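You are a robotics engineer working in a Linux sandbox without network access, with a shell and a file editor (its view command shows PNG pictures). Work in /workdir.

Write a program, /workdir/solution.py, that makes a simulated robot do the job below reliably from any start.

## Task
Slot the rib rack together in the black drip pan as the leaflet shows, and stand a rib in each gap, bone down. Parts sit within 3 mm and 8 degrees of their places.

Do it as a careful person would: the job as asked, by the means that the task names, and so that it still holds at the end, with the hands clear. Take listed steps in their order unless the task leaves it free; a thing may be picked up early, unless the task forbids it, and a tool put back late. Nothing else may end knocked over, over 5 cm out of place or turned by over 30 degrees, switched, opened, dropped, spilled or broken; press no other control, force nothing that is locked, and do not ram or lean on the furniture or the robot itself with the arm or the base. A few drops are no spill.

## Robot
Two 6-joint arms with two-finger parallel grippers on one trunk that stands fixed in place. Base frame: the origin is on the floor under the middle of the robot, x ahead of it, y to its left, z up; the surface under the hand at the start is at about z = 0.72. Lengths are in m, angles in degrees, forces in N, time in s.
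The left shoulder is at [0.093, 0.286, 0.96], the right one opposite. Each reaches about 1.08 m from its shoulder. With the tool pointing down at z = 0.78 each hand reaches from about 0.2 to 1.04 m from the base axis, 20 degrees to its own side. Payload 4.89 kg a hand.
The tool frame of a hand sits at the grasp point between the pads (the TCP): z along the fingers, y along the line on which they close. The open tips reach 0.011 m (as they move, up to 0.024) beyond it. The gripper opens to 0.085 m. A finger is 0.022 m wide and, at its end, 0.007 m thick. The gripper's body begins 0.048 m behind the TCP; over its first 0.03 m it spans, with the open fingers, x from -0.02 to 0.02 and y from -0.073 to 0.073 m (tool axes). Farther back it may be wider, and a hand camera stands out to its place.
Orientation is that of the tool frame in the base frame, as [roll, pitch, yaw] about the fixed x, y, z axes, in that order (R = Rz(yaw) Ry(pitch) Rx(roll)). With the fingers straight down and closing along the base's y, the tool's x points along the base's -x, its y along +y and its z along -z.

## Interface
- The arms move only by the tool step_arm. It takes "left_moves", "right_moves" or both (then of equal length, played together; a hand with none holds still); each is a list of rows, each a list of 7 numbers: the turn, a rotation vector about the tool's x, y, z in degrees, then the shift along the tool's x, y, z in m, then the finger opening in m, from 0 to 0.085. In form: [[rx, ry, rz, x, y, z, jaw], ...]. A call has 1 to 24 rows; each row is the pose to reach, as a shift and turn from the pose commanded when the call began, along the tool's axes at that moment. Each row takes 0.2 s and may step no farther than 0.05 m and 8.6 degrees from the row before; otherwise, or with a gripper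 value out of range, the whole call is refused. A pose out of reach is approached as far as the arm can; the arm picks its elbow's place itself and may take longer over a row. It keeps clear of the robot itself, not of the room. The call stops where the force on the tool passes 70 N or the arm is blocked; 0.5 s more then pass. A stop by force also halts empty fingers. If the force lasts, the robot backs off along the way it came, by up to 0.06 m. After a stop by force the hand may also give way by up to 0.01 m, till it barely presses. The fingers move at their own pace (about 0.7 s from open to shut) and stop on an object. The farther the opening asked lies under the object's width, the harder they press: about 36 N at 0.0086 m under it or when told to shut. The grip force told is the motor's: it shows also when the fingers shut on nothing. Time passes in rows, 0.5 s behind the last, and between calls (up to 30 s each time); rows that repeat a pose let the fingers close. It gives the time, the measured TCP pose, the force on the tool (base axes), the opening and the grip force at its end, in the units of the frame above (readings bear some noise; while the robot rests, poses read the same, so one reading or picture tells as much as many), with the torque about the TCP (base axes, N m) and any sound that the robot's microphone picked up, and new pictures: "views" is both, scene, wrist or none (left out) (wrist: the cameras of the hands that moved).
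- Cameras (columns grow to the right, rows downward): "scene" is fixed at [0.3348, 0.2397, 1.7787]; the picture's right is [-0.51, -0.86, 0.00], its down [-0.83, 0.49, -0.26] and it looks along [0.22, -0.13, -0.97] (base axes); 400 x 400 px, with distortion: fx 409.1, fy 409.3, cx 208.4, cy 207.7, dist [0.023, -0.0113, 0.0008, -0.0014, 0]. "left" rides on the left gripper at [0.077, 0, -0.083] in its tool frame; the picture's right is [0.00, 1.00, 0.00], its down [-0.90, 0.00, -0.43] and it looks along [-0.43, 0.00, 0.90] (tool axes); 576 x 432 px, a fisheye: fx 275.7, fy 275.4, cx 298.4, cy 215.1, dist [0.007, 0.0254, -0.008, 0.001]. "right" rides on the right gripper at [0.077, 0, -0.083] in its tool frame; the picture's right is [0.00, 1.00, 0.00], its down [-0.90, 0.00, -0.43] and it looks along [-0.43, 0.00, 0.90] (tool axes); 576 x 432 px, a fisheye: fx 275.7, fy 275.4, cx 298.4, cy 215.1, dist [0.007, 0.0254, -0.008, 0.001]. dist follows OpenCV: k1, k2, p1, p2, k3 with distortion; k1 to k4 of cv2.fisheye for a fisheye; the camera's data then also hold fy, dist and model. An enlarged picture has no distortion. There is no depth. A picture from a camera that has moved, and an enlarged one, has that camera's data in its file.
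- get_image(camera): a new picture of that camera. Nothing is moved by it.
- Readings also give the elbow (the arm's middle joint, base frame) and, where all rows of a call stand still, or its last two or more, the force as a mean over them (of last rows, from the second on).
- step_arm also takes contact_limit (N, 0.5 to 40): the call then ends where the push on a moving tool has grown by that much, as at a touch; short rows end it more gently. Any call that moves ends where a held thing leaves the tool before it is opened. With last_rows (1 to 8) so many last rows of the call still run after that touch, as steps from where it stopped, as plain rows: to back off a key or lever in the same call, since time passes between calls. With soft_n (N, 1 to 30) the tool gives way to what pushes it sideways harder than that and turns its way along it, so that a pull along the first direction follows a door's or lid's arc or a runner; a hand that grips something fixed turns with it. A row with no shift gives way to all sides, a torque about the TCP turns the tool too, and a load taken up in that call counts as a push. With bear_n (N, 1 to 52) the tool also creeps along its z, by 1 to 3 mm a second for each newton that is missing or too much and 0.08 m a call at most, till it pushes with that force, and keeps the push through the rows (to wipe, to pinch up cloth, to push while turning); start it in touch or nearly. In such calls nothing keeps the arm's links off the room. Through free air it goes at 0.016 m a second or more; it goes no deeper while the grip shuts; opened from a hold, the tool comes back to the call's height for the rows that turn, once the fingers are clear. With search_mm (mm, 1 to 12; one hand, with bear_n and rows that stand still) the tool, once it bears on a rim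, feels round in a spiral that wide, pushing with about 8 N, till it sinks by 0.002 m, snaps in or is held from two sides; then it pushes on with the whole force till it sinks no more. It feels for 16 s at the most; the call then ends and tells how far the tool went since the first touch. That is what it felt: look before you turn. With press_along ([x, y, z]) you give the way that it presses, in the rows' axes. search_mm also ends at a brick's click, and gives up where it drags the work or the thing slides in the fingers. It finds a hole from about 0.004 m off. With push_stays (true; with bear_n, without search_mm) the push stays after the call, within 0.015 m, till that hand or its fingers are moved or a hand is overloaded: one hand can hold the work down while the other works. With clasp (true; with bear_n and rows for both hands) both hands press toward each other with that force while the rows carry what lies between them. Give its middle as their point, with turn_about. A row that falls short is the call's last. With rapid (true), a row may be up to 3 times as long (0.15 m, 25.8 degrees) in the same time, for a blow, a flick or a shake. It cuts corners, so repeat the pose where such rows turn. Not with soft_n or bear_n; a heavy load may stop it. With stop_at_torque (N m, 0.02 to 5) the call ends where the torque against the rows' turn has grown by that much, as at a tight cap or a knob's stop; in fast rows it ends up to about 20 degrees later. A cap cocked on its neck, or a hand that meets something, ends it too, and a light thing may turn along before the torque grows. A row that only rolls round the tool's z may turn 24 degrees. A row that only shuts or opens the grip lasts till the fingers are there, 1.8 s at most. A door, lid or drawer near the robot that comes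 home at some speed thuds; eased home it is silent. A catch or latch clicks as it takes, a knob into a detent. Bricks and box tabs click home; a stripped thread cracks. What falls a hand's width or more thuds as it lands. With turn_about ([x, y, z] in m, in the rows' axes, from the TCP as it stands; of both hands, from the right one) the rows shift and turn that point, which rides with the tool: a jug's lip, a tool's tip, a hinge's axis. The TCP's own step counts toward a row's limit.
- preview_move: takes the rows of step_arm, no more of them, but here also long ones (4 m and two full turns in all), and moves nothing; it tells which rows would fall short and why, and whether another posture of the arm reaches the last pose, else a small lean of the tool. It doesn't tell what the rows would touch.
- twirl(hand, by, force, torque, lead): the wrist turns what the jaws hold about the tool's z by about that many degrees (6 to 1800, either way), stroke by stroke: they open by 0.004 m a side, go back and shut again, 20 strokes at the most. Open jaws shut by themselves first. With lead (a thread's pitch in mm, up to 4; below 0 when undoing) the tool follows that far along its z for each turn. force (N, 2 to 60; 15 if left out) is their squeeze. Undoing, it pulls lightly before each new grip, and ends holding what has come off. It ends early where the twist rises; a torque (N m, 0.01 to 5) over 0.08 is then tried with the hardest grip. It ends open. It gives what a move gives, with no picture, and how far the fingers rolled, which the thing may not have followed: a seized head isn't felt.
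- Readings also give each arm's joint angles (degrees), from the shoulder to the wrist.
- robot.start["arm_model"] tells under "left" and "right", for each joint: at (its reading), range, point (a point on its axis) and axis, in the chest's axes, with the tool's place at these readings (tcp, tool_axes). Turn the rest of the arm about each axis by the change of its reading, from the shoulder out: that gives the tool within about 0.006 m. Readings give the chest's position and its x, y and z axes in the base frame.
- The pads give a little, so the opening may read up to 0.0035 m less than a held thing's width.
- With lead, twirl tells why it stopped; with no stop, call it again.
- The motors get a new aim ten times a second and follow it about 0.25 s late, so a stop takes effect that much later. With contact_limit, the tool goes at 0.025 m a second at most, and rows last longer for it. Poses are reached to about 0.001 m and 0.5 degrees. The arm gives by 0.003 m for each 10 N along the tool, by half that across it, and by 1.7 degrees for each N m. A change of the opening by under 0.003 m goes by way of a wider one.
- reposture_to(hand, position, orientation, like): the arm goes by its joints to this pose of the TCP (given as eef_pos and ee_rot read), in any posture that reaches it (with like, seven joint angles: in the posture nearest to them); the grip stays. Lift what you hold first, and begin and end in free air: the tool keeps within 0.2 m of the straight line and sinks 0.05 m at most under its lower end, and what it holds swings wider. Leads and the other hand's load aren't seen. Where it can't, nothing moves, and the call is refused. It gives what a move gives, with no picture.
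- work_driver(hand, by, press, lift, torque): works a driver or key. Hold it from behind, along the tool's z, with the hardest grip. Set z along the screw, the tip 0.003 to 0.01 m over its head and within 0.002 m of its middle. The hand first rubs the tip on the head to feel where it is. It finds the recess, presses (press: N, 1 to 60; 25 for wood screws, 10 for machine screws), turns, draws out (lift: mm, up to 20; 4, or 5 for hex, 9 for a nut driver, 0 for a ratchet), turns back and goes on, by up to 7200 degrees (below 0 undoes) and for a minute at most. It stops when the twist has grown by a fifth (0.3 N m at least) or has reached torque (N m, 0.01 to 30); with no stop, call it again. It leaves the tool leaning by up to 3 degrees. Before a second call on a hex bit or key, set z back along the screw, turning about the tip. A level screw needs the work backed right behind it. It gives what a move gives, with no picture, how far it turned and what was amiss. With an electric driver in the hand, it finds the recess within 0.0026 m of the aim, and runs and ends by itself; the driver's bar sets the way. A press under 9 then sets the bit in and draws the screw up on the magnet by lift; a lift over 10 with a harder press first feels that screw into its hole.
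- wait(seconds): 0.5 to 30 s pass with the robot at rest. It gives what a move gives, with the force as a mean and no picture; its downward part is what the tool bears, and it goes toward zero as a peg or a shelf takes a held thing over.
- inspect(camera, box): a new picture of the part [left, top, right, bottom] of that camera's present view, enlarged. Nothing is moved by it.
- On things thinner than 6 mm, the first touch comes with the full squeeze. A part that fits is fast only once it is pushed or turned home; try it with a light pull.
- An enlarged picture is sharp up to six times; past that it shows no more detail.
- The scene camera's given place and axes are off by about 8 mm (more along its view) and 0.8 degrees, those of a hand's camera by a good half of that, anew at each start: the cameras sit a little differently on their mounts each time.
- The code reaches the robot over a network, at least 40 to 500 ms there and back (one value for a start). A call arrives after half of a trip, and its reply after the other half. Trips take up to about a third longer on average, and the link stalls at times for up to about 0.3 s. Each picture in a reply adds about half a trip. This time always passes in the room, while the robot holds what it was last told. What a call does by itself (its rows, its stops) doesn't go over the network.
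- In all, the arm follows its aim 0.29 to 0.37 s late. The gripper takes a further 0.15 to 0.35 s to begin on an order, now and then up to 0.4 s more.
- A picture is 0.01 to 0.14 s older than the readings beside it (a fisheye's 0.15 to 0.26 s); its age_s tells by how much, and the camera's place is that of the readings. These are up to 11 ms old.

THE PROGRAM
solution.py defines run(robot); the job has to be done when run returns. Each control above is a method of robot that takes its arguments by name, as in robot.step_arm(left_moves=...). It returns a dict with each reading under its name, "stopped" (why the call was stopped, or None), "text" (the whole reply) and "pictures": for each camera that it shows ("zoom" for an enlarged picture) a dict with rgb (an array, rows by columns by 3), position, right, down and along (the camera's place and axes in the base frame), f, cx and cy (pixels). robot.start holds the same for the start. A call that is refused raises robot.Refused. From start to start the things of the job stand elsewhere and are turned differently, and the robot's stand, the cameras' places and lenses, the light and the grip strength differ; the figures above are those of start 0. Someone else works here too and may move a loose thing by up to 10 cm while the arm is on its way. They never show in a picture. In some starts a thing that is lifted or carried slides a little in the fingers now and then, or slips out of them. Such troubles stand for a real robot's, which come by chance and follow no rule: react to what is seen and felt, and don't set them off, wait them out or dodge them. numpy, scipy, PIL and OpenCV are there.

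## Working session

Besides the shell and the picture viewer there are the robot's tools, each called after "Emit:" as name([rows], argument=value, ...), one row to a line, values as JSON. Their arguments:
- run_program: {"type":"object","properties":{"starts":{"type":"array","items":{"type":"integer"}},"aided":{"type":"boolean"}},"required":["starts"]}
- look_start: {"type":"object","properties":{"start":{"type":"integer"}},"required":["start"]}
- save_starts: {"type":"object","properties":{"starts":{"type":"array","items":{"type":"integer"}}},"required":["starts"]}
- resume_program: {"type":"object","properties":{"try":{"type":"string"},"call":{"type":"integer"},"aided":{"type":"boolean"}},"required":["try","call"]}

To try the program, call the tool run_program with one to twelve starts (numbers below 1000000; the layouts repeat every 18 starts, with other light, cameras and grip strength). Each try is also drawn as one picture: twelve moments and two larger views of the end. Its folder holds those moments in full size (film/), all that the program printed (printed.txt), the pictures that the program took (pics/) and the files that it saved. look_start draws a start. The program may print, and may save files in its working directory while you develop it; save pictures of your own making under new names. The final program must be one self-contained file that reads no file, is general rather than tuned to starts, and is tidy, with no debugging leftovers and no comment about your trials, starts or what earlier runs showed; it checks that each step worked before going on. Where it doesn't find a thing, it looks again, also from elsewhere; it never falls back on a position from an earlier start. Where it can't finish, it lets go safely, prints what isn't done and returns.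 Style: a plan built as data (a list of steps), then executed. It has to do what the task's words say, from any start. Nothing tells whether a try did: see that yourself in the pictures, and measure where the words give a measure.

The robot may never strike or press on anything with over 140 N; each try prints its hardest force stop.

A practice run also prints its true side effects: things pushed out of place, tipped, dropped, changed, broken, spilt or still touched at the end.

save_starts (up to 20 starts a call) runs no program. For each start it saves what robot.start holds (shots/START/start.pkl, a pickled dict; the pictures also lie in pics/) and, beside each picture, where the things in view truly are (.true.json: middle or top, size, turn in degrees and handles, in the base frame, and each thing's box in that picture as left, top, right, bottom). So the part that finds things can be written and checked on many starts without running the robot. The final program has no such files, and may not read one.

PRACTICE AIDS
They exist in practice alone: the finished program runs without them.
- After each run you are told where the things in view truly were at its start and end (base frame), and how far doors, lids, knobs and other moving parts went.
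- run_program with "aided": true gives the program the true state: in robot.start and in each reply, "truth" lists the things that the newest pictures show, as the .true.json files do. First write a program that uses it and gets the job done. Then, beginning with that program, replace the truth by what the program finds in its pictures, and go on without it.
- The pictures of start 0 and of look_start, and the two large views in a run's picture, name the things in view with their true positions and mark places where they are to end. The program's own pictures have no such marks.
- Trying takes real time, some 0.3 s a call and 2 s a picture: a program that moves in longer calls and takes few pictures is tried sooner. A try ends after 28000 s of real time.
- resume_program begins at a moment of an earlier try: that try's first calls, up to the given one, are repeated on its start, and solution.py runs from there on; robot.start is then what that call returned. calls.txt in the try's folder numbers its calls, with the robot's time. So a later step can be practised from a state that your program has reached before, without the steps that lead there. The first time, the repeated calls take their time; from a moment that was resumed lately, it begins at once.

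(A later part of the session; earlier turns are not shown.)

Emit:
run_program(starts=[279,280,281,282,283,284,285,286,287,288,289,290])

```text
start 279: the program ran to its end; ended at 830 s after 448 calls; force stops 0; side effects: none; picture: runs/046_start279/film.png
truly, at the start (base frame, m): long slotted rail middle [0.722, -0.011, 0.746], turned 2.0 degrees; long slotted rail middle [0.721, 0.024, 0.746], turned 2.0 degrees; divider plate middle [0.643, 0.055, 0.76], turned 2.0 degrees; divider plate middle [0.795, 0.062, 0.76], turned 2.0 degrees; divider plate middle [0.642, 0.09, 0.76], turned 2.0 degrees; divider plate middle [0.794, 0.097, 0.76], turned 2.0 degrees; divider plate middle [0.64, 0.125, 0.76], turned 2.0 degrees; rubbed beef rib middle [0.626, -0.498, 0.75], turned -87.0 degrees; rubbed beef rib middle [0.589, -0.25, 0.746], turned -76.0 degrees; rubbed beef rib middle [0.721, -0.477, 0.75], turned -72.0 degrees; rubbed beef rib middle [0.946, -0.381, 0.746], turned 96.0 degrees; white rib tray middle [0.731, -0.497, 0.727], turned -89.0 degrees; black drip pan middle [0.76, -0.207, 0.732], turned -90.0 degrees; grooved plate stand middle [0.719, 0.059, 0.73], turned -88.0 degrees; glaze cup middle [0.68, -0.646, 0.735], turned -90.0 degrees; slaw cup middle [0.8, -0.646, 0.735], turned -90.0 degrees
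truly, at the end (base frame, m): long slotted rail middle [0.795, -0.207, 0.742], turned -90.0 degrees; long slotted rail middle [0.725, -0.207, 0.742], turned -90.0 degrees; divider plate middle [0.761, -0.317, 0.762], turned 1.0 degrees; divider plate middle [0.761, -0.262, 0.762], turned 0.0 degrees; divider plate middle [0.76, -0.207, 0.762], turned 1.0 degrees; divider plate middle [0.761, -0.152, 0.762], turned 0.0 degrees; divider plate middle [0.76, -0.097, 0.762], turned 0.0 degrees; rubbed beef rib middle [0.76, -0.288, 0.786], turned 1.0 degrees; rubbed beef rib middle [0.761, -0.179, 0.786], turned 0.0 degrees; rubbed beef rib middle [0.761, -0.125, 0.786], turned 0.0 degrees; rubbed beef rib middle [0.761, -0.234, 0.786], turned -180.0 degrees; glaze cup middle [0.68, -0.646, 0.735], turned -90.0 degrees
truly, parts that move: brown takeaway box lid flap turns from 90 (shut) to 0 (open) degrees: 0 at the start, 0 to 0 on the way, 0 at the end; brown takeaway box left lid wing turns from 90 (shut) to 0 (open) degrees: 0 at the start, 0 to 0 on the way, 0 at the end

start 280: the program ran to its end; ended at 614 s after 375 calls; force stops 0; side effects: none; picture: runs/046_start280/film.png
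truly, at the start (base frame, m): long slotted rail middle [0.743, 0.249, 0.746], turned -3.0 degrees; long slotted rail middle [0.745, 0.284, 0.746], turned -3.0 degrees; divider plate middle [0.671, 0.323, 0.76], turned -3.0 degrees; divider plate middle [0.823, 0.315, 0.76], turned -3.0 degrees; divider plate middle [0.673, 0.358, 0.76], turned -3.0 degrees; divider plate middle [0.825, 0.35, 0.76], turned -3.0 degrees; divider plate middle [0.675, 0.393, 0.76], turned -3.0 degrees; rubbed beef rib middle [0.649, -0.249, 0.75], turned -88.0 degrees; rubbed beef rib middle [0.923, -0.029, 0.746], turned -106.0 degrees; rubbed beef rib middle [0.789, -0.25, 0.75], turned -89.0 degrees; rubbed beef rib middle [0.859, -0.25, 0.75], turned -92.0 degrees; black drip pan middle [0.76, 0.043, 0.732], turned -90.0 degrees; white rib tray middle [0.754, -0.249, 0.727], turned -90.0 degrees; grooved plate stand middle [0.747, 0.319, 0.73], turned -93.0 degrees; glaze cup middle [0.68, -0.396, 0.735], turned -90.0 degrees
truly, at the end (base frame, m): long slotted rail middle [0.795, 0.044, 0.742], turned -90.0 degrees; long slotted rail middle [0.725, 0.044, 0.742], turned -90.0 degrees; divider plate middle [0.76, -0.066, 0.762], turned 0.0 degrees; divider plate middle [0.76, 0.099, 0.762], turned 0.0 degrees; divider plate middle [0.759, -0.011, 0.762], turned 0.0 degrees; divider plate middle [0.76, 0.154, 0.762], turned 0.0 degrees; divider plate middle [0.759, 0.044, 0.762], turned 0.0 degrees; rubbed beef rib middle [0.76, 0.126, 0.786], turned -1.0 degrees; rubbed beef rib middle [0.759, -0.039, 0.786], turned 180.0 degrees; rubbed beef rib middle [0.761, 0.071, 0.786], turned 0.0 degrees; rubbed beef rib middle [0.76, 0.017, 0.786], turned -180.0 degrees; brown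 takeaway box left lid wing middle [0.627, -0.593, 0.721], turned to 0.0 degrees (shut 90.0, open 0.0); brown takeaway box left back ear middle [0.617, -0.705, 0.721], turned to 0.0 degrees (shut 90.0, open 0.0); glaze cup middle [0.68, -0.396, 0.735], turned -90.0 degrees
truly, parts that move: brown takeaway box lid flap turns from 90 (shut) to 0 (open) degrees: 0 at the start, 0 to 0 on the way, 0 at the end; brown takeaway box left lid wing turns from 90 (shut) to 0 (open) degrees: 0 at the start, 0 to 0 on the way, 0 at the end; brown takeaway box left back ear turns from 90 (shut) to 0 (open) degrees: 0 at the start, 0 to 0 on the way, 0 at the end; brown takeaway box right lid wing turns from 90 (shut) to 0 (open) degrees: 0 at the start, 0 to 0 on the way, 0 at the end

start 281: the program ran to its end; ended at 590 s after 366 calls; force stops 0; side effects: none; picture: runs/046_start281/film.png
truly, at the start (base frame, m): long slotted rail middle [0.81, 0.09, 0.746], turned -3.0 degrees; long slotted rail middle [0.812, 0.125, 0.746], turned -3.0 degrees; divider plate middle [0.738, 0.164, 0.76], turned -3.0 degrees; divider plate middle [0.89, 0.156, 0.76], turned -3.0 degrees; divider plate middle [0.74, 0.199, 0.76], turned -3.0 degrees; divider plate middle [0.891, 0.191, 0.76], turned -3.0 degrees; divider plate middle [0.742, 0.234, 0.76], turned -3.0 degrees; rubbed beef rib middle [0.618, -0.386, 0.75], turned -89.0 degrees; rubbed beef rib middle [0.931, -0.172, 0.746], turned -91.0 degrees; rubbed beef rib middle [0.719, -0.401, 0.75], turned 59.0 degrees; rubbed beef rib middle [0.848, -0.406, 0.75], turned 91.0 degrees; white rib tray middle [0.723, -0.389, 0.727], turned -91.0 degrees; black drip pan middle [0.76, -0.107, 0.732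], turned -90.0 degrees; glaze cup middle [0.68, -0.546, 0.735], turned -90.0 degrees
truly, at the end (base frame, m): long slotted rail middle [0.795, -0.108, 0.742], turned -90.0 degrees; long slotted rail middle [0.725, -0.107, 0.742], turned -90.0 degrees; divider plate middle [0.76, -0.218, 0.762], turned 0.0 degrees; divider plate middle [0.76, -0.162, 0.762], turned 0.0 degrees; divider plate middle [0.76, -0.108, 0.762], turned 0.0 degrees; divider plate middle [0.76, -0.053, 0.762], turned 0.0 degrees; divider plate middle [0.76, 0.003, 0.762], turned 0.0 degrees; rubbed beef rib middle [0.76, -0.08, 0.786], turned 0.0 degrees; rubbed beef rib middle [0.761, -0.189, 0.786], turned -180.0 degrees; rubbed beef rib middle [0.76, -0.024, 0.786], turned 0.0 degrees; rubbed beef rib middle [0.759, -0.135, 0.786], turned 180.0 degrees; glaze cup middle [0.68, -0.546, 0.735], turned -90.0 degrees; brown takeaway box left lid wing middle [0.627, -0.743, 0.721], turned to 0.0 degrees (shut 90.0, open 0.0)
truly, parts that move: brown takeaway box lid flap turns from 90 (shut) to 0 (open) degrees: 0 at the start, 0 to 0 on the way, 0 at the end; brown takeaway box left lid wing turns from 90 (shut) to 0 (open) degrees: 0 at the start, 0 to 0 on the way, 0 at the end; brown takeaway box lid turns from 90 (shut) to 0 (open) degrees: 0 at the start, 0 to 0 on the way, 0 at the end

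start 282: the program ran to its end; ended at 648 s after 400 calls; force stops 0; side effects: none; picture: runs/046_start282/film.png
truly, at the start (base frame, m): long slotted rail middle [0.812, 0.207, 0.746], turned -2.0 degrees; long slotted rail middle [0.813, 0.242, 0.746], turned -2.0 degrees; divider plate middle [0.738, 0.279, 0.76], turned -2.0 degrees; divider plate middle [0.89, 0.274, 0.76], turned -2.0 degrees; divider plate middle [0.739, 0.314, 0.76], turned -2.0 degrees; divider plate middle [0.891, 0.309, 0.76], turned -2.0 degrees; divider plate middle [0.74, 0.349, 0.76], turned -2.0 degrees; rubbed beef rib middle [0.645, -0.292, 0.75], turned -88.0 degrees; rubbed beef rib middle [0.73, -0.286, 0.75], turned 99.0 degrees; rubbed beef rib middle [0.943, -0.175, 0.746], turned -2.0 degrees; rubbed beef rib middle [0.855, -0.292, 0.75], turned -92.0 degrees; grooved plate stand middle [0.814, 0.277, 0.73], turned -92.0 degrees; black drip pan middle [0.76, -0.007, 0.732], turned -90.0 degrees; white rib tray middle [0.75, -0.292, 0.727], turned -90.0 degrees; glaze cup middle [0.68, -0.446, 0.735], turned -90.0 degrees
truly, at the end (base frame, m): long slotted rail middle [0.795, -0.006, 0.742], turned 90.0 degrees; long slotted rail middle [0.725, -0.006, 0.742], turned 90.0 degrees; divider plate middle [0.76, -0.116, 0.762], turned 0.0 degrees; divider plate middle [0.76, 0.049, 0.762], turned 0.0 degrees; divider plate middle [0.76, -0.061, 0.762], turned 0.0 degrees; divider plate middle [0.76, 0.104, 0.762], turned 0.0 degrees; divider plate middle [0.76, -0.006, 0.762], turned 0.0 degrees; rubbed beef rib middle [0.76, -0.033, 0.786], turned 0.0 degrees; rubbed beef rib middle [0.76, 0.077, 0.786], turned 180.0 degrees; rubbed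 beef rib middle [0.76, -0.088, 0.786], turned 0.0 degrees; rubbed beef rib middle [0.76, 0.022, 0.786], turned 180.0 degrees; brown takeaway box left lid wing middle [0.627, -0.643, 0.721], turned to 0.0 degrees (shut 90.0, open 0.0); glaze cup middle [0.68, -0.446, 0.735], turned -90.0 degrees; brown takeaway box left back ear middle [0.617, -0.755, 0.721], turned to 0.0 degrees (shut 90.0, open 0.0)
truly, parts that move: brown takeaway box lid flap turns from 90 (shut) to 0 (open) degrees: 0 at the start, 0 to 0 on the way, 0 at the end; brown takeaway box left lid wing turns from 90 (shut) to 0 (open) degrees: 0 at the start, 0 to 0 on the way, 0 at the end; brown takeaway box left back ear turns from 90 (shut) to 0 (open) degrees: 0 at the start, 0 to 0 on the way, 0 at the end; brown takeaway box right lid wing turns from 90 (shut) to 0 (open) degrees: 0 at the start, 0 to 0 on the way, 0 at the end

start 283: the program ran to its end; ended at 600 s after 344 calls; force stops 0; side effects: none; picture: runs/046_start283/film.png
truly, at the start (base frame, m): long slotted rail middle [0.766, 0.103, 0.746], turned 8.0 degrees; long slotted rail middle [0.761, 0.137, 0.746], turned 8.0 degrees; divider plate middle [0.681, 0.161, 0.76], turned 8.0 degrees; divider plate middle [0.831, 0.183, 0.76], turned 8.0 degrees; divider plate middle [0.676, 0.196, 0.76], turned 8.0 degrees; divider plate middle [0.826, 0.218, 0.76], turned 8.0 degrees; divider plate middle [0.671, 0.23, 0.76], turned 8.0 degrees; rubbed beef rib middle [0.614, -0.406, 0.75], turned -87.0 degrees; rubbed beef rib middle [0.684, -0.404, 0.75], turned -92.0 degrees; rubbed beef rib middle [0.754, -0.403, 0.75], turned -88.0 degrees; rubbed beef rib middle [0.824, -0.401, 0.75],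 turned -91.0 degrees; grooved plate stand middle [0.756, 0.172, 0.73], turned -82.0 degrees; white rib tray middle [0.719, -0.404, 0.727], turned -89.0 degrees; glaze cup middle [0.63, -0.546, 0.735], turned -90.0 degrees; black drip pan middle [0.71, -0.107, 0.732], turned -90.0 degrees; slaw cup middle [0.75, -0.546, 0.735], turned -90.0 degrees
truly, at the end (base frame, m): long slotted rail middle [0.745, -0.106, 0.742], turned -90.0 degrees; long slotted rail middle [0.675, -0.106, 0.742], turned -90.0 degrees; divider plate middle [0.71, -0.216, 0.762], turned 0.0 degrees; divider plate middle [0.71, -0.162, 0.762], turned 0.0 degrees; divider plate middle [0.71, -0.106, 0.762], turned 0.0 degrees; divider plate middle [0.711, -0.052, 0.762], turned 0.0 degrees; divider plate middle [0.711, 0.004, 0.762], turned 0.0 degrees; rubbed beef rib middle [0.709, -0.024, 0.786], turned 0.0 degrees; rubbed beef rib middle [0.71, -0.134, 0.786], turned -180.0 degrees; rubbed beef rib middle [0.71, -0.078, 0.786], turned 0.0 degrees; rubbed beef rib middle [0.709, -0.189, 0.786], turned 0.0 degrees; glaze cup middle [0.63, -0.546, 0.735], turned -90.0 degrees; brown takeaway box left lid wing middle [0.577, -0.743, 0.721], turned to 0.0 degrees (shut 90.0, open 0.0); brown takeaway box lid flap middle [0.69, -0.643, 0.721], turned to 0.0 degrees (shut 90.0, open 0.0)
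truly, parts that move: brown takeaway box lid flap turns from 90 (shut) to 0 (open) degrees: 0 at the start, 0 to 0 on the way, 0 at the end; brown takeaway box left lid wing turns from 90 (shut) to 0 (open) degrees: 0 at the start, 0 to 0 on the way, 0 at the end; brown takeaway box lid turns from 90 (shut) to 0 (open) degrees: 0 at the start, 0 to 0 on the way, 0 at the end

start 284: the program ran to its end; ended at 603 s after 367 calls; force stops 0; side effects: none; picture: runs/046_start284/film.png
truly, at the start (base frame, m): long slotted rail middle [0.706, 0.202, 0.746], turned -4.0 degrees; long slotted rail middle [0.709, 0.237, 0.746], turned -4.0 degrees; divider plate middle [0.635, 0.277, 0.76], turned -4.0 degrees; divider plate middle [0.787, 0.266, 0.76], turned -4.0 degrees; divider plate middle [0.638, 0.312, 0.76], turned -4.0 degrees; divider plate middle [0.79, 0.301, 0.76], turned -4.0 degrees; divider plate middle [0.641, 0.347, 0.76], turned -4.0 degrees; rubbed beef rib middle [0.627, -0.296, 0.75], turned -88.0 degrees; rubbed beef rib middle [0.77, -0.302, 0.75], turned 23.0 degrees; rubbed beef rib middle [0.929, 0.049, 0.746], turned 73.0 degrees; rubbed beef rib middle [0.959, -0.281, 0.746], turned 109.0 degrees; grooved plate stand middle [0.711, 0.271, 0.73], turned -94.0 degrees; black drip pan middle [0.76, -0.007, 0.732], turned -90.0 degrees; white rib tray middle [0.732, -0.296, 0.727], turned -90.0 degrees; glaze cup middle [0.68, -0.446, 0.735], turned -90.0 degrees
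truly, at the end (base frame, m): long slotted rail middle [0.795, -0.007, 0.742], turned 90.0 degrees; long slotted rail middle [0.725, -0.007, 0.742], turned 90.0 degrees; divider plate middle [0.76, -0.117, 0.762], turned 0.0 degrees; divider plate middle [0.76, -0.062, 0.762], turned 0.0 degrees; divider plate middle [0.76, -0.007, 0.762], turned 0.0 degrees; divider plate middle [0.76, 0.103, 0.762], turned 0.0 degrees; divider plate middle [0.76, 0.048, 0.762], turned 0.0 degrees; rubbed beef rib middle [0.76, 0.02, 0.786], turned -1.0 degrees; rubbed beef rib middle [0.76, 0.075, 0.786], turned 0.0 degrees; rubbed beef rib middle [0.759, -0.089, 0.786], turned 0.0 degrees; rubbed beef rib middle [0.76, -0.034, 0.786], turned 178.0 degrees; brown takeaway box left lid wing middle [0.627, -0.643, 0.721], turned to 0.0 degrees (shut 90.0, open 0.0); glaze cup middle [0.68, -0.446, 0.735], turned -90.0 degrees; brown takeaway box left back ear middle [0.617, -0.755, 0.721], turned to 0.0 degrees (shut 90.0, open 0.0)
truly, parts that move: brown takeaway box lid flap turns from 90 (shut) to 0 (open) degrees: 0 at the start, 0 to 0 on the way, 0 at the end; brown takeaway box left lid wing turns from 90 (shut) to 0 (open) degrees: 0 at the start, 0 to 0 on the way, 0 at the end; brown takeaway box left back ear turns from 90 (shut) to 0 (open) degrees: 0 at the start, 0 to 0 on the way, 0 at the end; brown takeaway box lid turns from 90 (shut) to 0 (open) degrees: 0 at the start, 0 to 0 on the way, 0 at the end; brown takeaway box right lid wing turns from 90 (shut) to 0 (open) degrees: 0 at the start, 0 to 0 on the way, 0 at the end

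start 285: the program ran to its end; ended at 634 s after 378 calls; force stops 0; side effects: none; picture: runs/046_start285/film.png
truly, at the start (base frame, m): long slotted rail middle [0.704, 0.237, 0.746], turned 0.0 degrees; long slotted rail middle [0.704, 0.272, 0.746], turned 0.0 degrees; divider plate middle [0.628, 0.308, 0.76], turned 0.0 degrees; divider plate middle [0.78, 0.307, 0.76], turned 0.0 degrees; divider plate middle [0.628, 0.343, 0.76], turned 0.0 degrees; divider plate middle [0.78, 0.342, 0.76], turned 0.0 degrees; divider plate middle [0.629, 0.378, 0.76], turned 0.0 degrees; rubbed beef rib middle [0.584, -0.232, 0.75], turned -93.0 degrees; rubbed beef rib middle [0.654, -0.238, 0.75], turned -98.0 degrees; rubbed beef rib middle [0.875, -0.04, 0.746], turned -121.0 degrees; rubbed beef rib middle [0.753, -0.248, 0.75], turned -49.0 degrees; grooved plate stand middle [0.704, 0.307, 0.73], turned -90.0 degrees; white rib tray middle [0.688, -0.241, 0.727], turned -95.0 degrees; glaze cup middle [0.63, -0.396, 0.735], turned -90.0 degrees; slaw cup middle [0.75, -0.396, 0.735], turned -90.0 degrees; black drip pan middle [0.71, 0.043, 0.732], turned -90.0 degrees
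truly, at the end (base frame, m): long slotted rail middle [0.745, 0.044, 0.742], turned 90.0 degrees; long slotted rail middle [0.675, 0.044, 0.742], turned 90.0 degrees; divider plate middle [0.709, -0.066, 0.762], turned 0.0 degrees; divider plate middle [0.709, -0.011, 0.762], turned 0.0 degrees; divider plate middle [0.71, 0.044, 0.762], turned 0.0 degrees; divider plate middle [0.711, 0.154, 0.762], turned 0.0 degrees; divider plate middle [0.71, 0.099, 0.762], turned 0.0 degrees; rubbed beef rib middle [0.709, 0.016, 0.786], turned -180.0 degrees; rubbed beef rib middle [0.709, 0.071, 0.786], turned -180.0 degrees; rubbed beef rib middle [0.708, -0.038, 0.786], turned 180.0 degrees; rubbed beef rib middle [0.71, 0.127, 0.786], turned 0.0 degrees; brown takeaway box left lid wing middle [0.577, -0.593, 0.721], turned to 0.0 degrees (shut 90.0, open 0.0); brown takeaway box left back ear middle [0.567, -0.705, 0.721], turned to 0.0 degrees (shut 90.0, open 0.0); glaze cup middle [0.63, -0.396, 0.735], turned -90.0 degrees; brown takeaway box lid middle [0.69, -0.596, 0.721], turned to 0.0 degrees (shut 90.0, open 0.0); brown takeaway box lid flap middle [0.69, -0.493, 0.721], turned to 0.0 degrees (shut 90.0, open 0.0)
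truly, parts that move: brown takeaway box lid flap turns from 90 (shut) to 0 (open) degrees: 0 at the start, 0 to 0 on the way, 0 at the end; brown takeaway box left lid wing turns from 90 (shut) to 0 (open) degrees: 0 at the start, 0 to 0 on the way, 0 at the end; brown takeaway box left back ear turns from 90 (shut) to 0 (open) degrees: 0 at the start, 0 to 0 on the way, 0 at the end; brown takeaway box lid turns from 90 (shut) to 0 (open) degrees: 0 at the start, 0 to 0 on the way, 0 at the end

start 286: the program ran to its end; ended at 841 s after 406 calls; force stops 0; side effects: none; picture: runs/046_start286/film.png
truly, at the start (base frame, m): long slotted rail middle [0.804, 0.196, 0.746], turned 5.0 degrees; long slotted rail middle [0.801, 0.23, 0.746], turned 5.0 degrees; divider plate middle [0.722, 0.258, 0.76], turned 5.0 degrees; divider plate middle [0.874, 0.272, 0.76], turned 5.0 degrees; divider plate middle [0.719, 0.293, 0.76], turned 5.0 degrees; divider plate middle [0.87, 0.307, 0.76], turned 5.0 degrees; divider plate middle [0.716, 0.328, 0.76], turned 5.0 degrees; rubbed beef rib middle [0.64, -0.293, 0.75], turned -89.0 degrees; rubbed beef rib middle [0.71, -0.294, 0.75], turned -94.0 degrees; rubbed beef rib middle [0.78, -0.294, 0.75], turned -90.0 degrees; rubbed beef rib middle [0.989, -0.312, 0.746], turned -107.0 degrees; grooved plate stand middle [0.798, 0.265, 0.73], turned -85.0 degrees; white rib tray middle [0.745, -0.294, 0.727], turned -91.0 degrees; glaze cup middle [0.68, -0.446, 0.735], turned -90.0 degrees; black drip pan middle [0.76, -0.007, 0.732], turned -90.0 degrees
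truly, at the end (base frame, m): long slotted rail middle [0.794, -0.006, 0.742], turned -90.0 degrees; long slotted rail middle [0.724, -0.006, 0.742], turned -90.0 degrees; divider plate middle [0.76, -0.116, 0.762], turned 0.0 degrees; divider plate middle [0.759, 0.049, 0.762], turned 0.0 degrees; divider plate middle [0.759, -0.061, 0.762], turned 0.0 degrees; divider plate middle [0.759, 0.104, 0.762], turned 0.0 degrees; divider plate middle [0.76, -0.007, 0.762], turned 0.0 degrees; rubbed beef rib middle [0.761, -0.089, 0.786], turned 0.0 degrees; rubbed beef rib middle [0.759, 0.077, 0.786], turned -180.0 degrees; rubbed beef rib middle [0.76, 0.021, 0.786], turned 0.0 degrees; rubbed beef rib middle [0.76, -0.033, 0.786], turned 180.0 degrees; brown takeaway box left lid wing middle [0.627, -0.643, 0.721], turned to 0.0 degrees (shut 90.0, open 0.0); glaze cup middle [0.68, -0.446, 0.735], turned -90.0 degrees; brown takeaway box left back ear middle [0.617, -0.755, 0.721], turned to 0.0 degrees (shut 90.0, open 0.0)
truly, parts that move: brown takeaway box lid flap turns from 90 (shut) to 0 (open) degrees: 0 at the start, 0 to 0 on the way, 0 at the end; brown takeaway box left lid wing turns from 90 (shut) to 0 (open) degrees: 0 at the start, 0 to 0 on the way, 0 at the end; brown takeaway box left back ear turns from 90 (shut) to 0 (open) degrees: 0 at the start, 0 to 0 on the way, 0 at the end; brown takeaway box lid turns from 90 (shut) to 0 (open) degrees: 0 at the start, 0 to 0 on the way, 0 at the end; brown takeaway box right lid wing turns from 90 (shut) to 0 (open) degrees: 0 at the start, 0 to 0 on the way, 0 at the end

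start 287: the program ran to its end; ended at 700 s after 337 calls; force stops 0; side effects: none; picture: runs/046_start287/film.png
truly, at the start (base frame, m): long slotted rail middle [0.716, 0.207, 0.746], turned -3.0 degrees; long slotted rail middle [0.718, 0.242, 0.746], turned -3.0 degrees; divider plate middle [0.644, 0.281, 0.76], turned -3.0 degrees; divider plate middle [0.795, 0.272, 0.76], turned -3.0 degrees; divider plate middle [0.646, 0.316, 0.76], turned -3.0 degrees; divider plate middle [0.798, 0.307, 0.76], turned -3.0 degrees; divider plate middle [0.648, 0.351, 0.76], turned -3.0 degrees; rubbed beef rib middle [0.684, -0.316, 0.75], turned -101.0 degrees; rubbed beef rib middle [0.913, -0.062, 0.746], turned 101.0 degrees; rubbed beef rib middle [0.808, -0.305, 0.75], turned -88.0 degrees; rubbed beef rib middle [0.865, -0.315, 0.75], turned 95.0 degrees; white rib tray middle [0.773, -0.306, 0.727], turned -89.0 degrees; grooved plate stand middle [0.72, 0.277, 0.73], turned -93.0 degrees; black drip pan middle [0.76, -0.007, 0.732], turned -90.0 degrees; glaze cup middle [0.68, -0.446, 0.735], turned -90.0 degrees; slaw cup middle [0.8, -0.446, 0.735], turned -90.0 degrees
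truly, at the end (base frame, m): long slotted rail middle [0.795, -0.007, 0.742], turned 90.0 degrees; long slotted rail middle [0.725, -0.007, 0.742], turned 90.0 degrees; divider plate middle [0.76, -0.118, 0.762], turned 0.0 degrees; divider plate middle [0.76, -0.062, 0.762], turned 0.0 degrees; divider plate middle [0.76, -0.007, 0.762], turned 0.0 degrees; divider plate middle [0.76, 0.102, 0.762], turned 0.0 degrees; divider plate middle [0.76, 0.048, 0.762], turned 0.0 degrees; rubbed beef rib middle [0.76, 0.075, 0.786], turned -180.0 degrees; rubbed beef rib middle [0.759, -0.09, 0.786], turned 180.0 degrees; rubbed beef rib middle [0.759, -0.033, 0.786], turned -2.0 degrees; rubbed beef rib middle [0.759, 0.021, 0.786], turned -1.0 degrees; brown takeaway box left lid wing middle [0.627, -0.643, 0.721], turned to 0.0 degrees (shut 90.0, open 0.0); glaze cup middle [0.68, -0.446, 0.735], turned -90.0 degrees; brown takeaway box left back ear middle [0.617, -0.755, 0.721], turned to 0.0 degrees (shut 90.0, open 0.0)
truly, parts that move: brown takeaway box lid flap turns from 90 (shut) to 0 (open) degrees: 0 at the start, 0 to 0 on the way, 0 at the end; brown takeaway box left lid wing turns from 90 (shut) to 0 (open) degrees: 0 at the start, 0 to 0 on the way, 0 at the end; brown takeaway box left back ear turns from 90 (shut) to 0 (open) degrees: 0 at the start, 0 to 0 on the way, 0 at the end; brown takeaway box lid turns from 90 (shut) to 0 (open) degrees: 0 at the start, 0 to 0 on the way, 0 at the end; brown takeaway box right lid wing turns from 90 (shut) to 0 (open) degrees: 0 at the start, 0 to 0 on the way, 0 at the end

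start 288: the program ran to its end; ended at 555 s after 353 calls; force stops 0; side effects: none; picture: runs/046_start288/film.png
truly, at the start (base frame, m): long slotted rail middle [0.68, 0.251, 0.746], turned 2.0 degrees; long slotted rail middle [0.678, 0.286, 0.746], turned 2.0 degrees; divider plate middle [0.601, 0.318, 0.76], turned 2.0 degrees; divider plate middle [0.753, 0.324, 0.76], turned 2.0 degrees; divider plate middle [0.6, 0.353, 0.76], turned 2.0 degrees; divider plate middle [0.752, 0.359, 0.76], turned 2.0 degrees; divider plate middle [0.598, 0.388, 0.76], turned 2.0 degrees; rubbed beef rib middle [0.6, -0.238, 0.75], turned -92.0 degrees; rubbed beef rib middle [0.67, -0.243, 0.75], turned -97.0 degrees; rubbed beef rib middle [0.74, -0.248, 0.75], turned -93.0 degrees; rubbed beef rib middle [0.809, -0.253, 0.75], turned -96.0 degrees; white rib tray middle [0.705, -0.245, 0.727], turned -94.0 degrees; grooved plate stand middle [0.677, 0.321, 0.73], turned -88.0 degrees; glaze cup middle [0.63, -0.396, 0.735], turned -90.0 degrees; black drip pan middle [0.71, 0.043, 0.732], turned -90.0 degrees; slaw cup middle [0.75, -0.396, 0.735], turned -90.0 degrees
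truly, at the end (base frame, m): long slotted rail middle [0.745, 0.043, 0.742], turned -90.0 degrees; long slotted rail middle [0.675, 0.044, 0.742], turned 90.0 degrees; divider plate middle [0.71, -0.067, 0.762], turned 0.0 degrees; divider plate middle [0.71, -0.011, 0.762], turned 0.0 degrees; divider plate middle [0.71, 0.044, 0.762], turned 0.0 degrees; divider plate middle [0.711, 0.154, 0.762], turned -1.0 degrees; divider plate middle [0.71, 0.098, 0.762], turned 0.0 degrees; rubbed beef rib middle [0.71, -0.039, 0.786], turned -180.0 degrees; rubbed beef rib middle [0.71, 0.126, 0.786], turned 180.0 degrees; rubbed beef rib middle [0.709, 0.016, 0.786], turned 180.0 degrees; rubbed beef rib middle [0.71, 0.071, 0.786], turned 180.0 degrees; brown takeaway box left lid wing middle [0.577, -0.593, 0.721], turned to 0.0 degrees (shut 90.0, open 0.0); brown takeaway box left back ear middle [0.567, -0.705, 0.721], turned to 0.0 degrees (shut 90.0, open 0.0); glaze cup middle [0.63, -0.396, 0.735], turned -90.0 degrees; brown takeaway box lid middle [0.69, -0.596, 0.721], turned to 0.0 degrees (shut 90.0, open 0.0); brown takeaway box lid flap middle [0.69, -0.493, 0.721], turned to 0.0 degrees (shut 90.0, open 0.0)
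truly, parts that move: brown takeaway box lid flap turns from 90 (shut) to 0 (open) degrees: 0 at the start, 0 to 0 on the way, 0 at the end; brown takeaway box left lid wing turns from 90 (shut) to 0 (open) degrees: 0 at the start, 0 to 0 on the way, 0 at the end; brown takeaway box left back ear turns from 90 (shut) to 0 (open) degrees: 0 at the start, 0 to 0 on the way, 0 at the end; brown takeaway box lid turns from 90 (shut) to 0 (open) degrees: 0 at the start, 0 to 0 on the way, 0 at the end

start 289: the program ran to its end; ended at 590 s after 347 calls; force stops 0; side effects: none; picture: runs/046_start289/film.png
truly, at the start (base frame, m): long slotted rail middle [0.758, 0.204, 0.746], turned 8.0 degrees; long slotted rail middle [0.754, 0.239, 0.746], turned 8.0 degrees; divider plate middle [0.674, 0.264, 0.76], turned 8.0 degrees; divider plate middle [0.825, 0.284, 0.76], turned 8.0 degrees; divider plate middle [0.669, 0.298, 0.76], turned 8.0 degrees; divider plate middle [0.82, 0.318, 0.76], turned 8.0 degrees; divider plate middle [0.665, 0.333, 0.76], turned 8.0 degrees; rubbed beef rib middle [0.594, -0.134, 0.746], turned -112.0 degrees; rubbed beef rib middle [0.684, -0.3, 0.75], turned -93.0 degrees; rubbed beef rib middle [0.754, -0.3, 0.75], turned -89.0 degrees; rubbed beef rib middle [0.951, -0.247, 0.746], turned 82.0 degrees; grooved plate stand middle [0.749, 0.274, 0.73], turned -82.0 degrees; white rib tray middle [0.719, -0.3, 0.727], turned -90.0 degrees; glaze cup middle [0.68, -0.446, 0.735], turned -90.0 degrees; black drip pan middle [0.76, -0.007, 0.732], turned -90.0 degrees; slaw cup middle [0.8, -0.446, 0.735], turned -90.0 degrees
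truly, at the end (base frame, m): long slotted rail middle [0.795, -0.008, 0.742], turned 90.0 degrees; long slotted rail middle [0.725, -0.008, 0.742], turned -90.0 degrees; divider plate middle [0.76, -0.118, 0.762], turned 0.0 degrees; divider plate middle [0.76, -0.063, 0.762], turned 0.0 degrees; divider plate middle [0.76, -0.008, 0.762], turned 0.0 degrees; divider plate middle [0.761, 0.102, 0.762], turned 0.0 degrees; divider plate middle [0.761, 0.047, 0.762], turned 0.0 degrees; rubbed beef rib middle [0.762, 0.075, 0.786], turned 180.0 degrees; rubbed beef rib middle [0.76, 0.02, 0.786], turned -180.0 degrees; rubbed beef rib middle [0.76, -0.035, 0.786], turned 0.0 degrees; rubbed beef rib middle [0.76, -0.091, 0.786], turned 0.0 degrees; brown takeaway box left lid wing middle [0.627, -0.643, 0.721], turned to 0.0 degrees (shut 90.0, open 0.0); glaze cup middle [0.68, -0.446, 0.735], turned -90.0 degrees; brown takeaway box left back ear middle [0.617, -0.755, 0.721], turned to 0.0 degrees (shut 90.0, open 0.0)
truly, parts that move: brown takeaway box lid flap turns from 90 (shut) to 0 (open) degrees: 0 at the start, 0 to 0 on the way, 0 at the end; brown takeaway box left lid wing turns from 90 (shut) to 0 (open) degrees: 0 at the start, 0 to 0 on the way, 0 at the end; brown takeaway box left back ear turns from 90 (shut) to 0 (open) degrees: 0 at the start, 0 to 0 on the way, 0 at the end

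start 290: the program ran to its end; ended at 676 s after 379 calls; force stops 0; side effects: none; picture: runs/046_start290/film.png
truly, at the start (base frame, m): long slotted rail middle [0.775, 0.209, 0.746], turned 6.0 degrees; long slotted rail middle [0.772, 0.244, 0.746], turned 6.0 degrees; divider plate middle [0.692, 0.271, 0.76], turned 6.0 degrees; divider plate middle [0.844, 0.287, 0.76], turned 6.0 degrees; divider plate middle [0.689, 0.306, 0.76], turned 6.0 degrees; divider plate middle [0.84, 0.321, 0.76], turned 6.0 degrees; divider plate middle [0.685, 0.341, 0.76], turned 6.0 degrees; rubbed beef rib middle [0.569, -0.327, 0.746], turned -85.0 degrees; rubbed beef rib middle [0.727, -0.294, 0.75], turned -96.0 degrees; rubbed beef rib middle [0.946, -0.226, 0.746], turned -90.0 degrees; rubbed beef rib middle [0.867, -0.302, 0.75], turned -95.0 degrees; white rib tray middle [0.762, -0.296, 0.727], turned -93.0 degrees; grooved plate stand middle [0.768, 0.279, 0.73], turned -84.0 degrees; glaze cup middle [0.68, -0.446, 0.735], turned -90.0 degrees; slaw cup middle [0.8, -0.446, 0.735], turned -90.0 degrees; black drip pan middle [0.76, -0.007, 0.732], turned -90.0 degrees
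truly, at the end (base frame, m): long slotted rail middle [0.795, -0.006, 0.742], turned -90.0 degrees; long slotted rail middle [0.725, -0.006, 0.742], turned 90.0 degrees; divider plate middle [0.759, -0.116, 0.762], turned 0.0 degrees; divider plate middle [0.759, 0.049, 0.762], turned 0.0 degrees; divider plate middle [0.759, -0.061, 0.762], turned 0.0 degrees; divider plate middle [0.759, 0.104, 0.762], turned 0.0 degrees; divider plate middle [0.759, -0.006, 0.762], turned 0.0 degrees; rubbed beef rib middle [0.76, -0.033, 0.786], turned 0.0 degrees; rubbed beef rib middle [0.761, 0.021, 0.786], turned 180.0 degrees; rubbed beef rib middle [0.759, -0.089, 0.786], turned 0.0 degrees; rubbed beef rib middle [0.759, 0.077, 0.786], turned -180.0 degrees; brown takeaway box left lid wing middle [0.627, -0.643, 0.721], turned to 0.0 degrees (shut 90.0, open 0.0); glaze cup middle [0.68, -0.446, 0.735], turned -90.0 degrees; brown takeaway box left back ear middle [0.617, -0.755, 0.721], turned to 0.0 degrees (shut 90.0, open 0.0)
truly, parts that move: brown takeaway box lid flap turns from 90 (shut) to 0 (open) degrees: 0 at the start, 0 to 0 on the way, 0 at the end; brown takeaway box left lid wing turns from 90 (shut) to 0 (open) degrees: 0 at the start, 0 to 0 on the way, 0 at the end; brown takeaway box left back ear turns from 90 (shut) to 0 (open) degrees: 0 at the start, 0 to 0 on the way, 0 at the end; brown takeaway box right lid wing turns from 90 (shut) to 0 (open) degrees: 0 at the start, 0 to 0 on the way, 0 at the end
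```

```bash
cd /workdir; for d in runs/046_*; do echo "$d: $(cat $d/printed.txt | wc -c) bytes printed; $(ls $d | tr '\n' ' ')"; done; cd dev; cat ends.py; python3 ends.py '046_*'; cat acc.py | head -30; head -20 ../runs/046_start279/calls.txt
```

```text
runs/046_start279: 0 bytes printed; calls.txt film film.png pics printed.txt solution.py 
runs/046_start280: 0 bytes printed; calls.txt film film.png pics printed.txt solution.py 
runs/046_start281: 0 bytes printed; calls.txt film film.png pics printed.txt solution.py 
runs/046_start282: 0 bytes printed; calls.txt film film.png pics printed.txt solution.py 
runs/046_start283: 0 bytes printed; calls.txt film film.png pics printed.txt solution.py 
runs/046_start284: 0 bytes printed; calls.txt film film.png pics printed.txt solution.py 
runs/046_start285: 0 bytes printed; calls.txt film film.png pics printed.txt solution.py 
runs/046_start286: 0 bytes printed; calls.txt film film.png pics printed.txt solution.py 
runs/046_start287: 0 bytes printed; calls.txt film film.png pics printed.txt solution.py 
runs/046_start288: 0 bytes printed; calls.txt film film.png pics printed.txt solution.py 
runs/046_start289: 0 bytes printed; calls.txt film film.png pics printed.txt solution.py 
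runs/046_start290: 0 bytes printed; calls.txt film film.png pics printed.txt solution.py 
import sys,glob,os,json
from ds import *
ims=[]
for d in sorted(glob.glob('/workdir/runs/'+sys.argv[1])):
    fs=sorted([f for f in glob.glob(d+'/pics/*.png') if 'scene' not in f],key=lambda f:int(os.path.basename(f).split('_')[0]))
    im=np.array(Image.open(fs[-1]).convert('RGB'))[20:290,110:490].copy()
    cv2.putText(im,d.split('start')[1],(5,20),0,0.7,(255,255,0),2); ims.append(im)
sheet(ims,4)
from ds import *
from multiprocessing import Pool
np.set_printoptions(suppress=True,precision=2,linewidth=200)
def one(d):
    r=Run(d); its=[i for i in r.items if 'inspect' in i[0]['stack'] and i[0]['stack'][1:3]==['look','check_rib'] or 'inspect' in i[0]['stack'] and i[0]['stack'][:2]==['look','check_rib']]
    if len(its)<4: return None
    vs=[r.view(i) for i in its[-4:]]; T={}
    for v in vs:
        for t in v.truth: T[t.kind,tuple(np.round(t.place/0.027))]=t
    T=list(T.values()); pan=[t for t in T if t.kind=='pan']; D=[t for t in T if t.kind=='divider']; R=[t for t in T if t.kind=='rail']
    if not pan: return None
    pan=pan[0]; c=[pan.place[:2]]*2
    for t in R: c.append(t.place[:2]-(0.035*np.sign(t.place[0]-pan.place[0]),0))
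    for t in D: c.append(t.place[:2]-(0,0.055*np.round((t.place[1]-pan.place[1])/0.055)))
    c=np.mean(c,0); out=[]
    for v,st in zip(vs,gaps()):
        nom=c+(0,st.along); rib=min([t for t in T if t.kind=='rib'],key=lambda t:np.linalg.norm(t.place[:2]-nom))
        pp,sh,n=refine_pan(pan,[v],[t for t in T if t.kind!='pan'])
        rp,sh2,n2=refine_rib(rib,[v],[t for t in T if t.kind in('rib','divider') and t is not rib])
        out.append([*(rib.place[:2]-nom)*1000,*(pp[:2,3]-c)*1000,*(rp[:2,3]-rib.place[:2])*1000,heading(pan.pose)])
    return r.name,np.array(out)
if __name__=='__main__':
    ds=[d for p in(sys.argv[1:] or ['02[0-6]_*']) for d in sorted(glob.glob('/workdir/runs/'+p)) if os.path.exists(d+'/mount.pkl')]
    res=[x for x in Pool(2).map(one,ds) if x]
    for n,o in res: print(n,'true x',o[:,0],'y',o[:,1],'pan',o[:,2:4].mean(0),'rib',o[:,4:6].mean(0),o[0,6].round())
    A=np.vstack([o for n,o in res if abs(o[0,6])<0.5]); print(len(A),'mean',A.mean(0),'sd',A.std(0)); print('dist',np.percentile(np.hypot(A[:,0],A[:,1]),(50,90,97,100)))
    print('rel',(A[:,4:6]-A[:,2:4]).mean(0),(A[:,4:6]-A[:,2:4]).std(0))
1 3.0 s step_arm
2 4.7 s step_arm
3 4.9 s get_image
4 9.0 s step_arm
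5 9.2 s get_image
6 12.4 s step_arm
7 12.7 s get_image
8 15.7 s step_arm
9 15.9 s get_image
10 19.8 s step_arm
11 20.0 s get_image
12 23.6 s step_arm
13 23.9 s get_image
14 27.2 s step_arm
15 32.6 s step_arm
16 32.9 s get_image
17 36.9 s step_arm
18 37.1 s get_image
19 41.0 s step_arm
20 41.2 s get_image
```

View /tmp/m1.png

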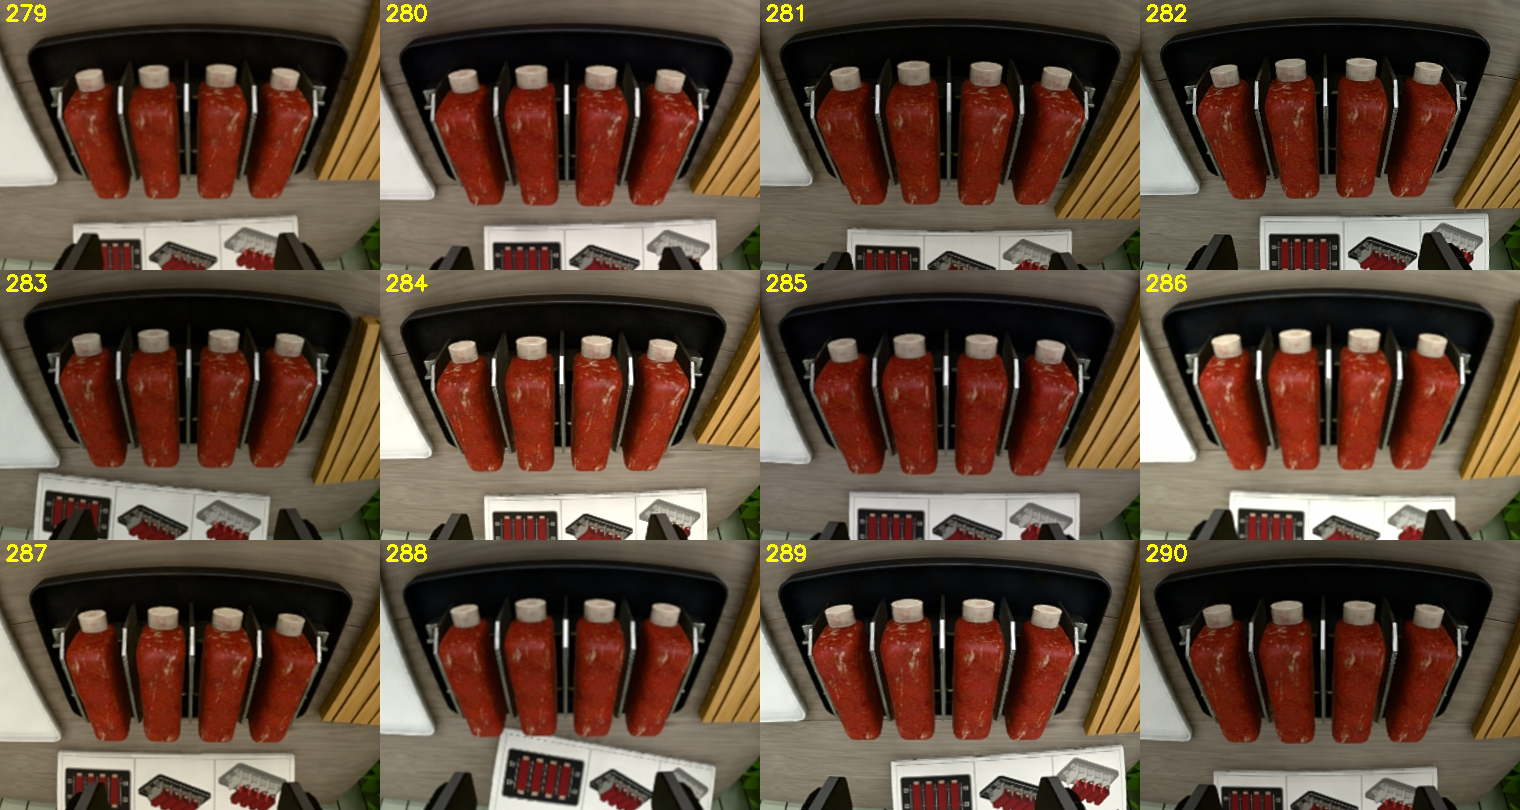

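```bash
cd /workdir; cp solution.py dev/good_046.txt; cmp runs/046_start279/solution.py solution.py && echo same
python3 - <<'E'
import glob
for d in sorted(glob.glob('/workdir/runs/046_*')):
    L=[l.split() for l in open(d+'/calls.txt')]
    s=''.join('i' if l[3]=='get_image' else '.' for l in L)
    import re
    print(d[-3:],re.sub(r'\.{4,}',lambda m:f'({len(m.group())})',s))
E
ls runs/046_start279/pics | head -8; ls runs/046_start279/pics | wc -l; ls runs/046_start279/film
```

```text
same
279 ..i.i.i.i.i.i..i.i.i.i.i.i..i.i.i.i.i.i(6)i.i.i.i(10)i.i.i(6)i.i.i(6)i(10)i.i.i(6)i(10)i.i.i(6)i(11)i.i.i(6)i(10)i.i.i(6)i(10)i.i.i(7)i.i.i.i.i.i.i.i.i.i.i.i...i.i.i(9)i.i.i(15)i.i.i.i.i.i.i.i.i.i.i.i...i.i.i(18)i(10)i.i.i.i.i.i.i.i.i.i.i(6)i(7)i.i.i(6)i(8)i.i.i(6)i(8)i.i.i(6)i(9)i.i.i.i.i.i.i.i(7)i.i.i.i.i.i...
280 ..i.i.i.i.i.i..i.i.i.i.i.i.i.i.i.i.i.i(6)i(10)i.i.i(6)i(10)i.i.i(6)i.i.i(6)i(10)i.i.i(6)i(10)i.i.i(6)i(17)i.i.i.i.i.i(6)i(16)i.i.i.i.i.i(6)i(11)i.i.i.i.i.i.i.i(6)i(7)i.i.i(6)i(9)i.i.i.i.i.i.i(6)i(6)i.i.i(6)i.i.i.i(9)i.i.i(7)i.i.i.i.i.i.i.i(7)i.i.i.i.i.i...
281 ..i.i.i.i.i.i..i.i.i.i.i.i.i.i.i.i.i.i(6)i.i.i.i(10)i.i.i(6)i.i.i(6)i(10)i.i.i(7)i.i.i(6)i(10)i.i.i(6)i(10)i.i.i(6)i(11)i.i.i(6)i(10)i.i.i(6)i(10)i.i.i.i.i.i.i.i.i.i.i(6)i(9)i.i.i(6)i(9)i.i.i(6)i(9)i.i.i(6)i(8)i.i.i(8)i.i.i.i.i.i.i.i(8)i.i.i.i.i.i...
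282 ..i.i.i.i.i.i..i.i.i.i.i.i.i.i.i.i.i.i(6)i(10)i.i.i(6)i(11)i.i.i(6)i(10)i.i.i(6)i(12)i.i.i(6)i(17)i.i.i..i.i.i(6)i(10)i.i.i(13)i.i.i(8)i.i.i.i.i.i(6)i(12)i.i.i.i.i.i.i.i.i.i.i(6)i(7)i.i.i(7)i.i.i(6)i(8)i.i.i(6)i(7)i.i.i(9)i.i.i(6)i(9)i.i.i.i.i.i.i.i(7)i.i.i.i.i.i...
283 ..i.i.i.i.i.i..i.i.i.i.i.i..i.i.i.i.i.i(6)i.i.i.i(10)i.i.i(6)i(10)i.i.i(6)i(10)i.i.i(6)i(10)i.i.i(6)i(10)i.i.i(5)i.i.i(6)i(10)i.i.i(6)i(10)i.i.i.i.i(7)i.i.i.i.i.i.i(6)i(7)i.i.i(6)i(8)i.i.i(6)i(9)i.i.i(6)i(8)i.i.i.i.i.i.i.i(7)i.i.i.i.i.i...
284 ..i.i.i.i.i.i..i.i.i.i.i.i.i.i.i.i.i.i(6)i.i.i.i(10)i.i.i(6)i(10)i.i.i(7)i.i.i(6)i(10)i.i.i(6)i(11)i.i.i(6)i(10)i.i.i(5)i.i.i(6)i(16)i.i.i..i.i.i(6)i(10)i.i.i.i.i.i..i.i.i..i.i.i.i.i(6)i(7)i.i.i(6)i(7)i.i.i(6)i(7)i.i.i(6)i(9)i.i.i.i.i.i.i.i(7)i.i.i.i.i.i...
285 ..i.i.i.i.i.i..i.i.i.i.i.i.i.i.i.i.i.i(6)i(11)i.i.i(6)i.i.i(6)i(11)i.i.i(6)i(10)i.i.i(6)i(10)i.i.i(6)i(11)i.i.i(6)i(18)i.i.i.i.i.i(6)i(11)i.i.i.i.i.i.i.i(6)i(7)i.i.i(7)i.i.i(6)i(8)i.i.i(7)i.i.i(6)i(8)i.i.i(6)i(7)i.i.i.i.i.i.i.i(8)i.i.i(8)i.i.i.i.i.i...
286 ..i.i.i.i.i.i..i.i.i.i.i.i.i.i.i.i.i.i(6)i.i.i.i(10)i.i.i(6)i.i.i(6)i(11)i.i.i(6)i(9)i.i.i(5)i.i.i(6)i(11)i.i.i(6)i(18)i.i.i..i.i.i(6)i(19)i.i.i..i.i.i(6)i(10)i.i.i.i.i.i.i.i.i.i.i(6)i(7)i.i.i(6)i.i.i.i.i.i.i(6)i(9)i.i.i(6)i(7)i.i.i(7)i.i.i(15)i(7)i.i.i(7)i.i.i.i.i.i...
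287 ..i.i.i.i.i.i..i.i.i.i.i.i.i.i.i.i.i.i(6)i(10)i.i.i(6)i.i.i(6)i(11)i.i.i(6)i(10)i.i.i(6)i(10)i.i.i(6)i(11)i.i.i(6)i(16)i.i.i..i.i.i(6)i(10)i.i.i.i.i.i.i.i(6)i(7)i.i.i(6)i(8)i.i.i(6)i(7)i..i.i(6)i(7)i.i.i.i.i.i.i.i(7)i.i.i.i.i.i...
288 ..i.i.i.i.i.i..i.i.i.i.i.i.i.i.i.i.i.i(6)i(10)i.i.i(6)i(11)i.i.i(6)i(10)i.i.i(6)i.i.i.i(11)i.i.i(6)i(10)i.i.i(6)i(17)i.i.i.i.i.i(6)i(10)i.i.i(6)i.i.i.i.i(6)i(7)i.i.i(6)i(7)i.i.i(6)i(9)i.i.i(6)i(9)i.i.i.i.i.i.i.i(7)i.i.i(9)i.i.i.i.i.i...
289 ..i.i.i.i.i.i..i.i.i.i.i.i.i.i.i.i.i.i(6)i(10)i.i.i(6)i(10)i.i.i(7)i.i.i(6)i(11)i.i.i(6)i(10)i.i.i(6)i(10)i.i.i(6)i(18)i.i.i..i.i.i(6)i(10)i.i.i.i.i.i.i.i.i.i.i(6)i(8)i.i.i(6)i(7)i.i.i(6)i(9)i.i.i(6)i(8)i.i.i.i.i.i.i.i(7)i.i.i.i.i.i...
290 ..i.i.i.i.i.i..i.i.i.i.i.i.i.i.i.i.i.i(6)i(11)i.i.i(6)i(10)i.i.i(7)i.i.i(6)i(10)i.i.i(6)i(11)i.i.i(6)i(17)i.i.i..i.i.i(6)i(19)i.i.i.i.i.i(6)i(11)i.i.i.i.i.i.i.i(6)i(8)i.i.i(6)i(9)i.i.i(6)i(8)i.i.i(13)i.i.i.i.i(6)i(7)i.i.i.i.i.i.i.i(7)i.i.i.i.i.i...
000_left.json
000_left.png
000_right.json
000_right.png
000_scene.json
000_scene.png
003_right.json
003_right.png
246
00_0s.png
01_33s.png
02_96s.png
03_123s.png
04_160s.png
05_202s.png
06_280s.png
07_350s.png
08_437s.png
09_540s.png
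10_740s.png
11_830s.png
```

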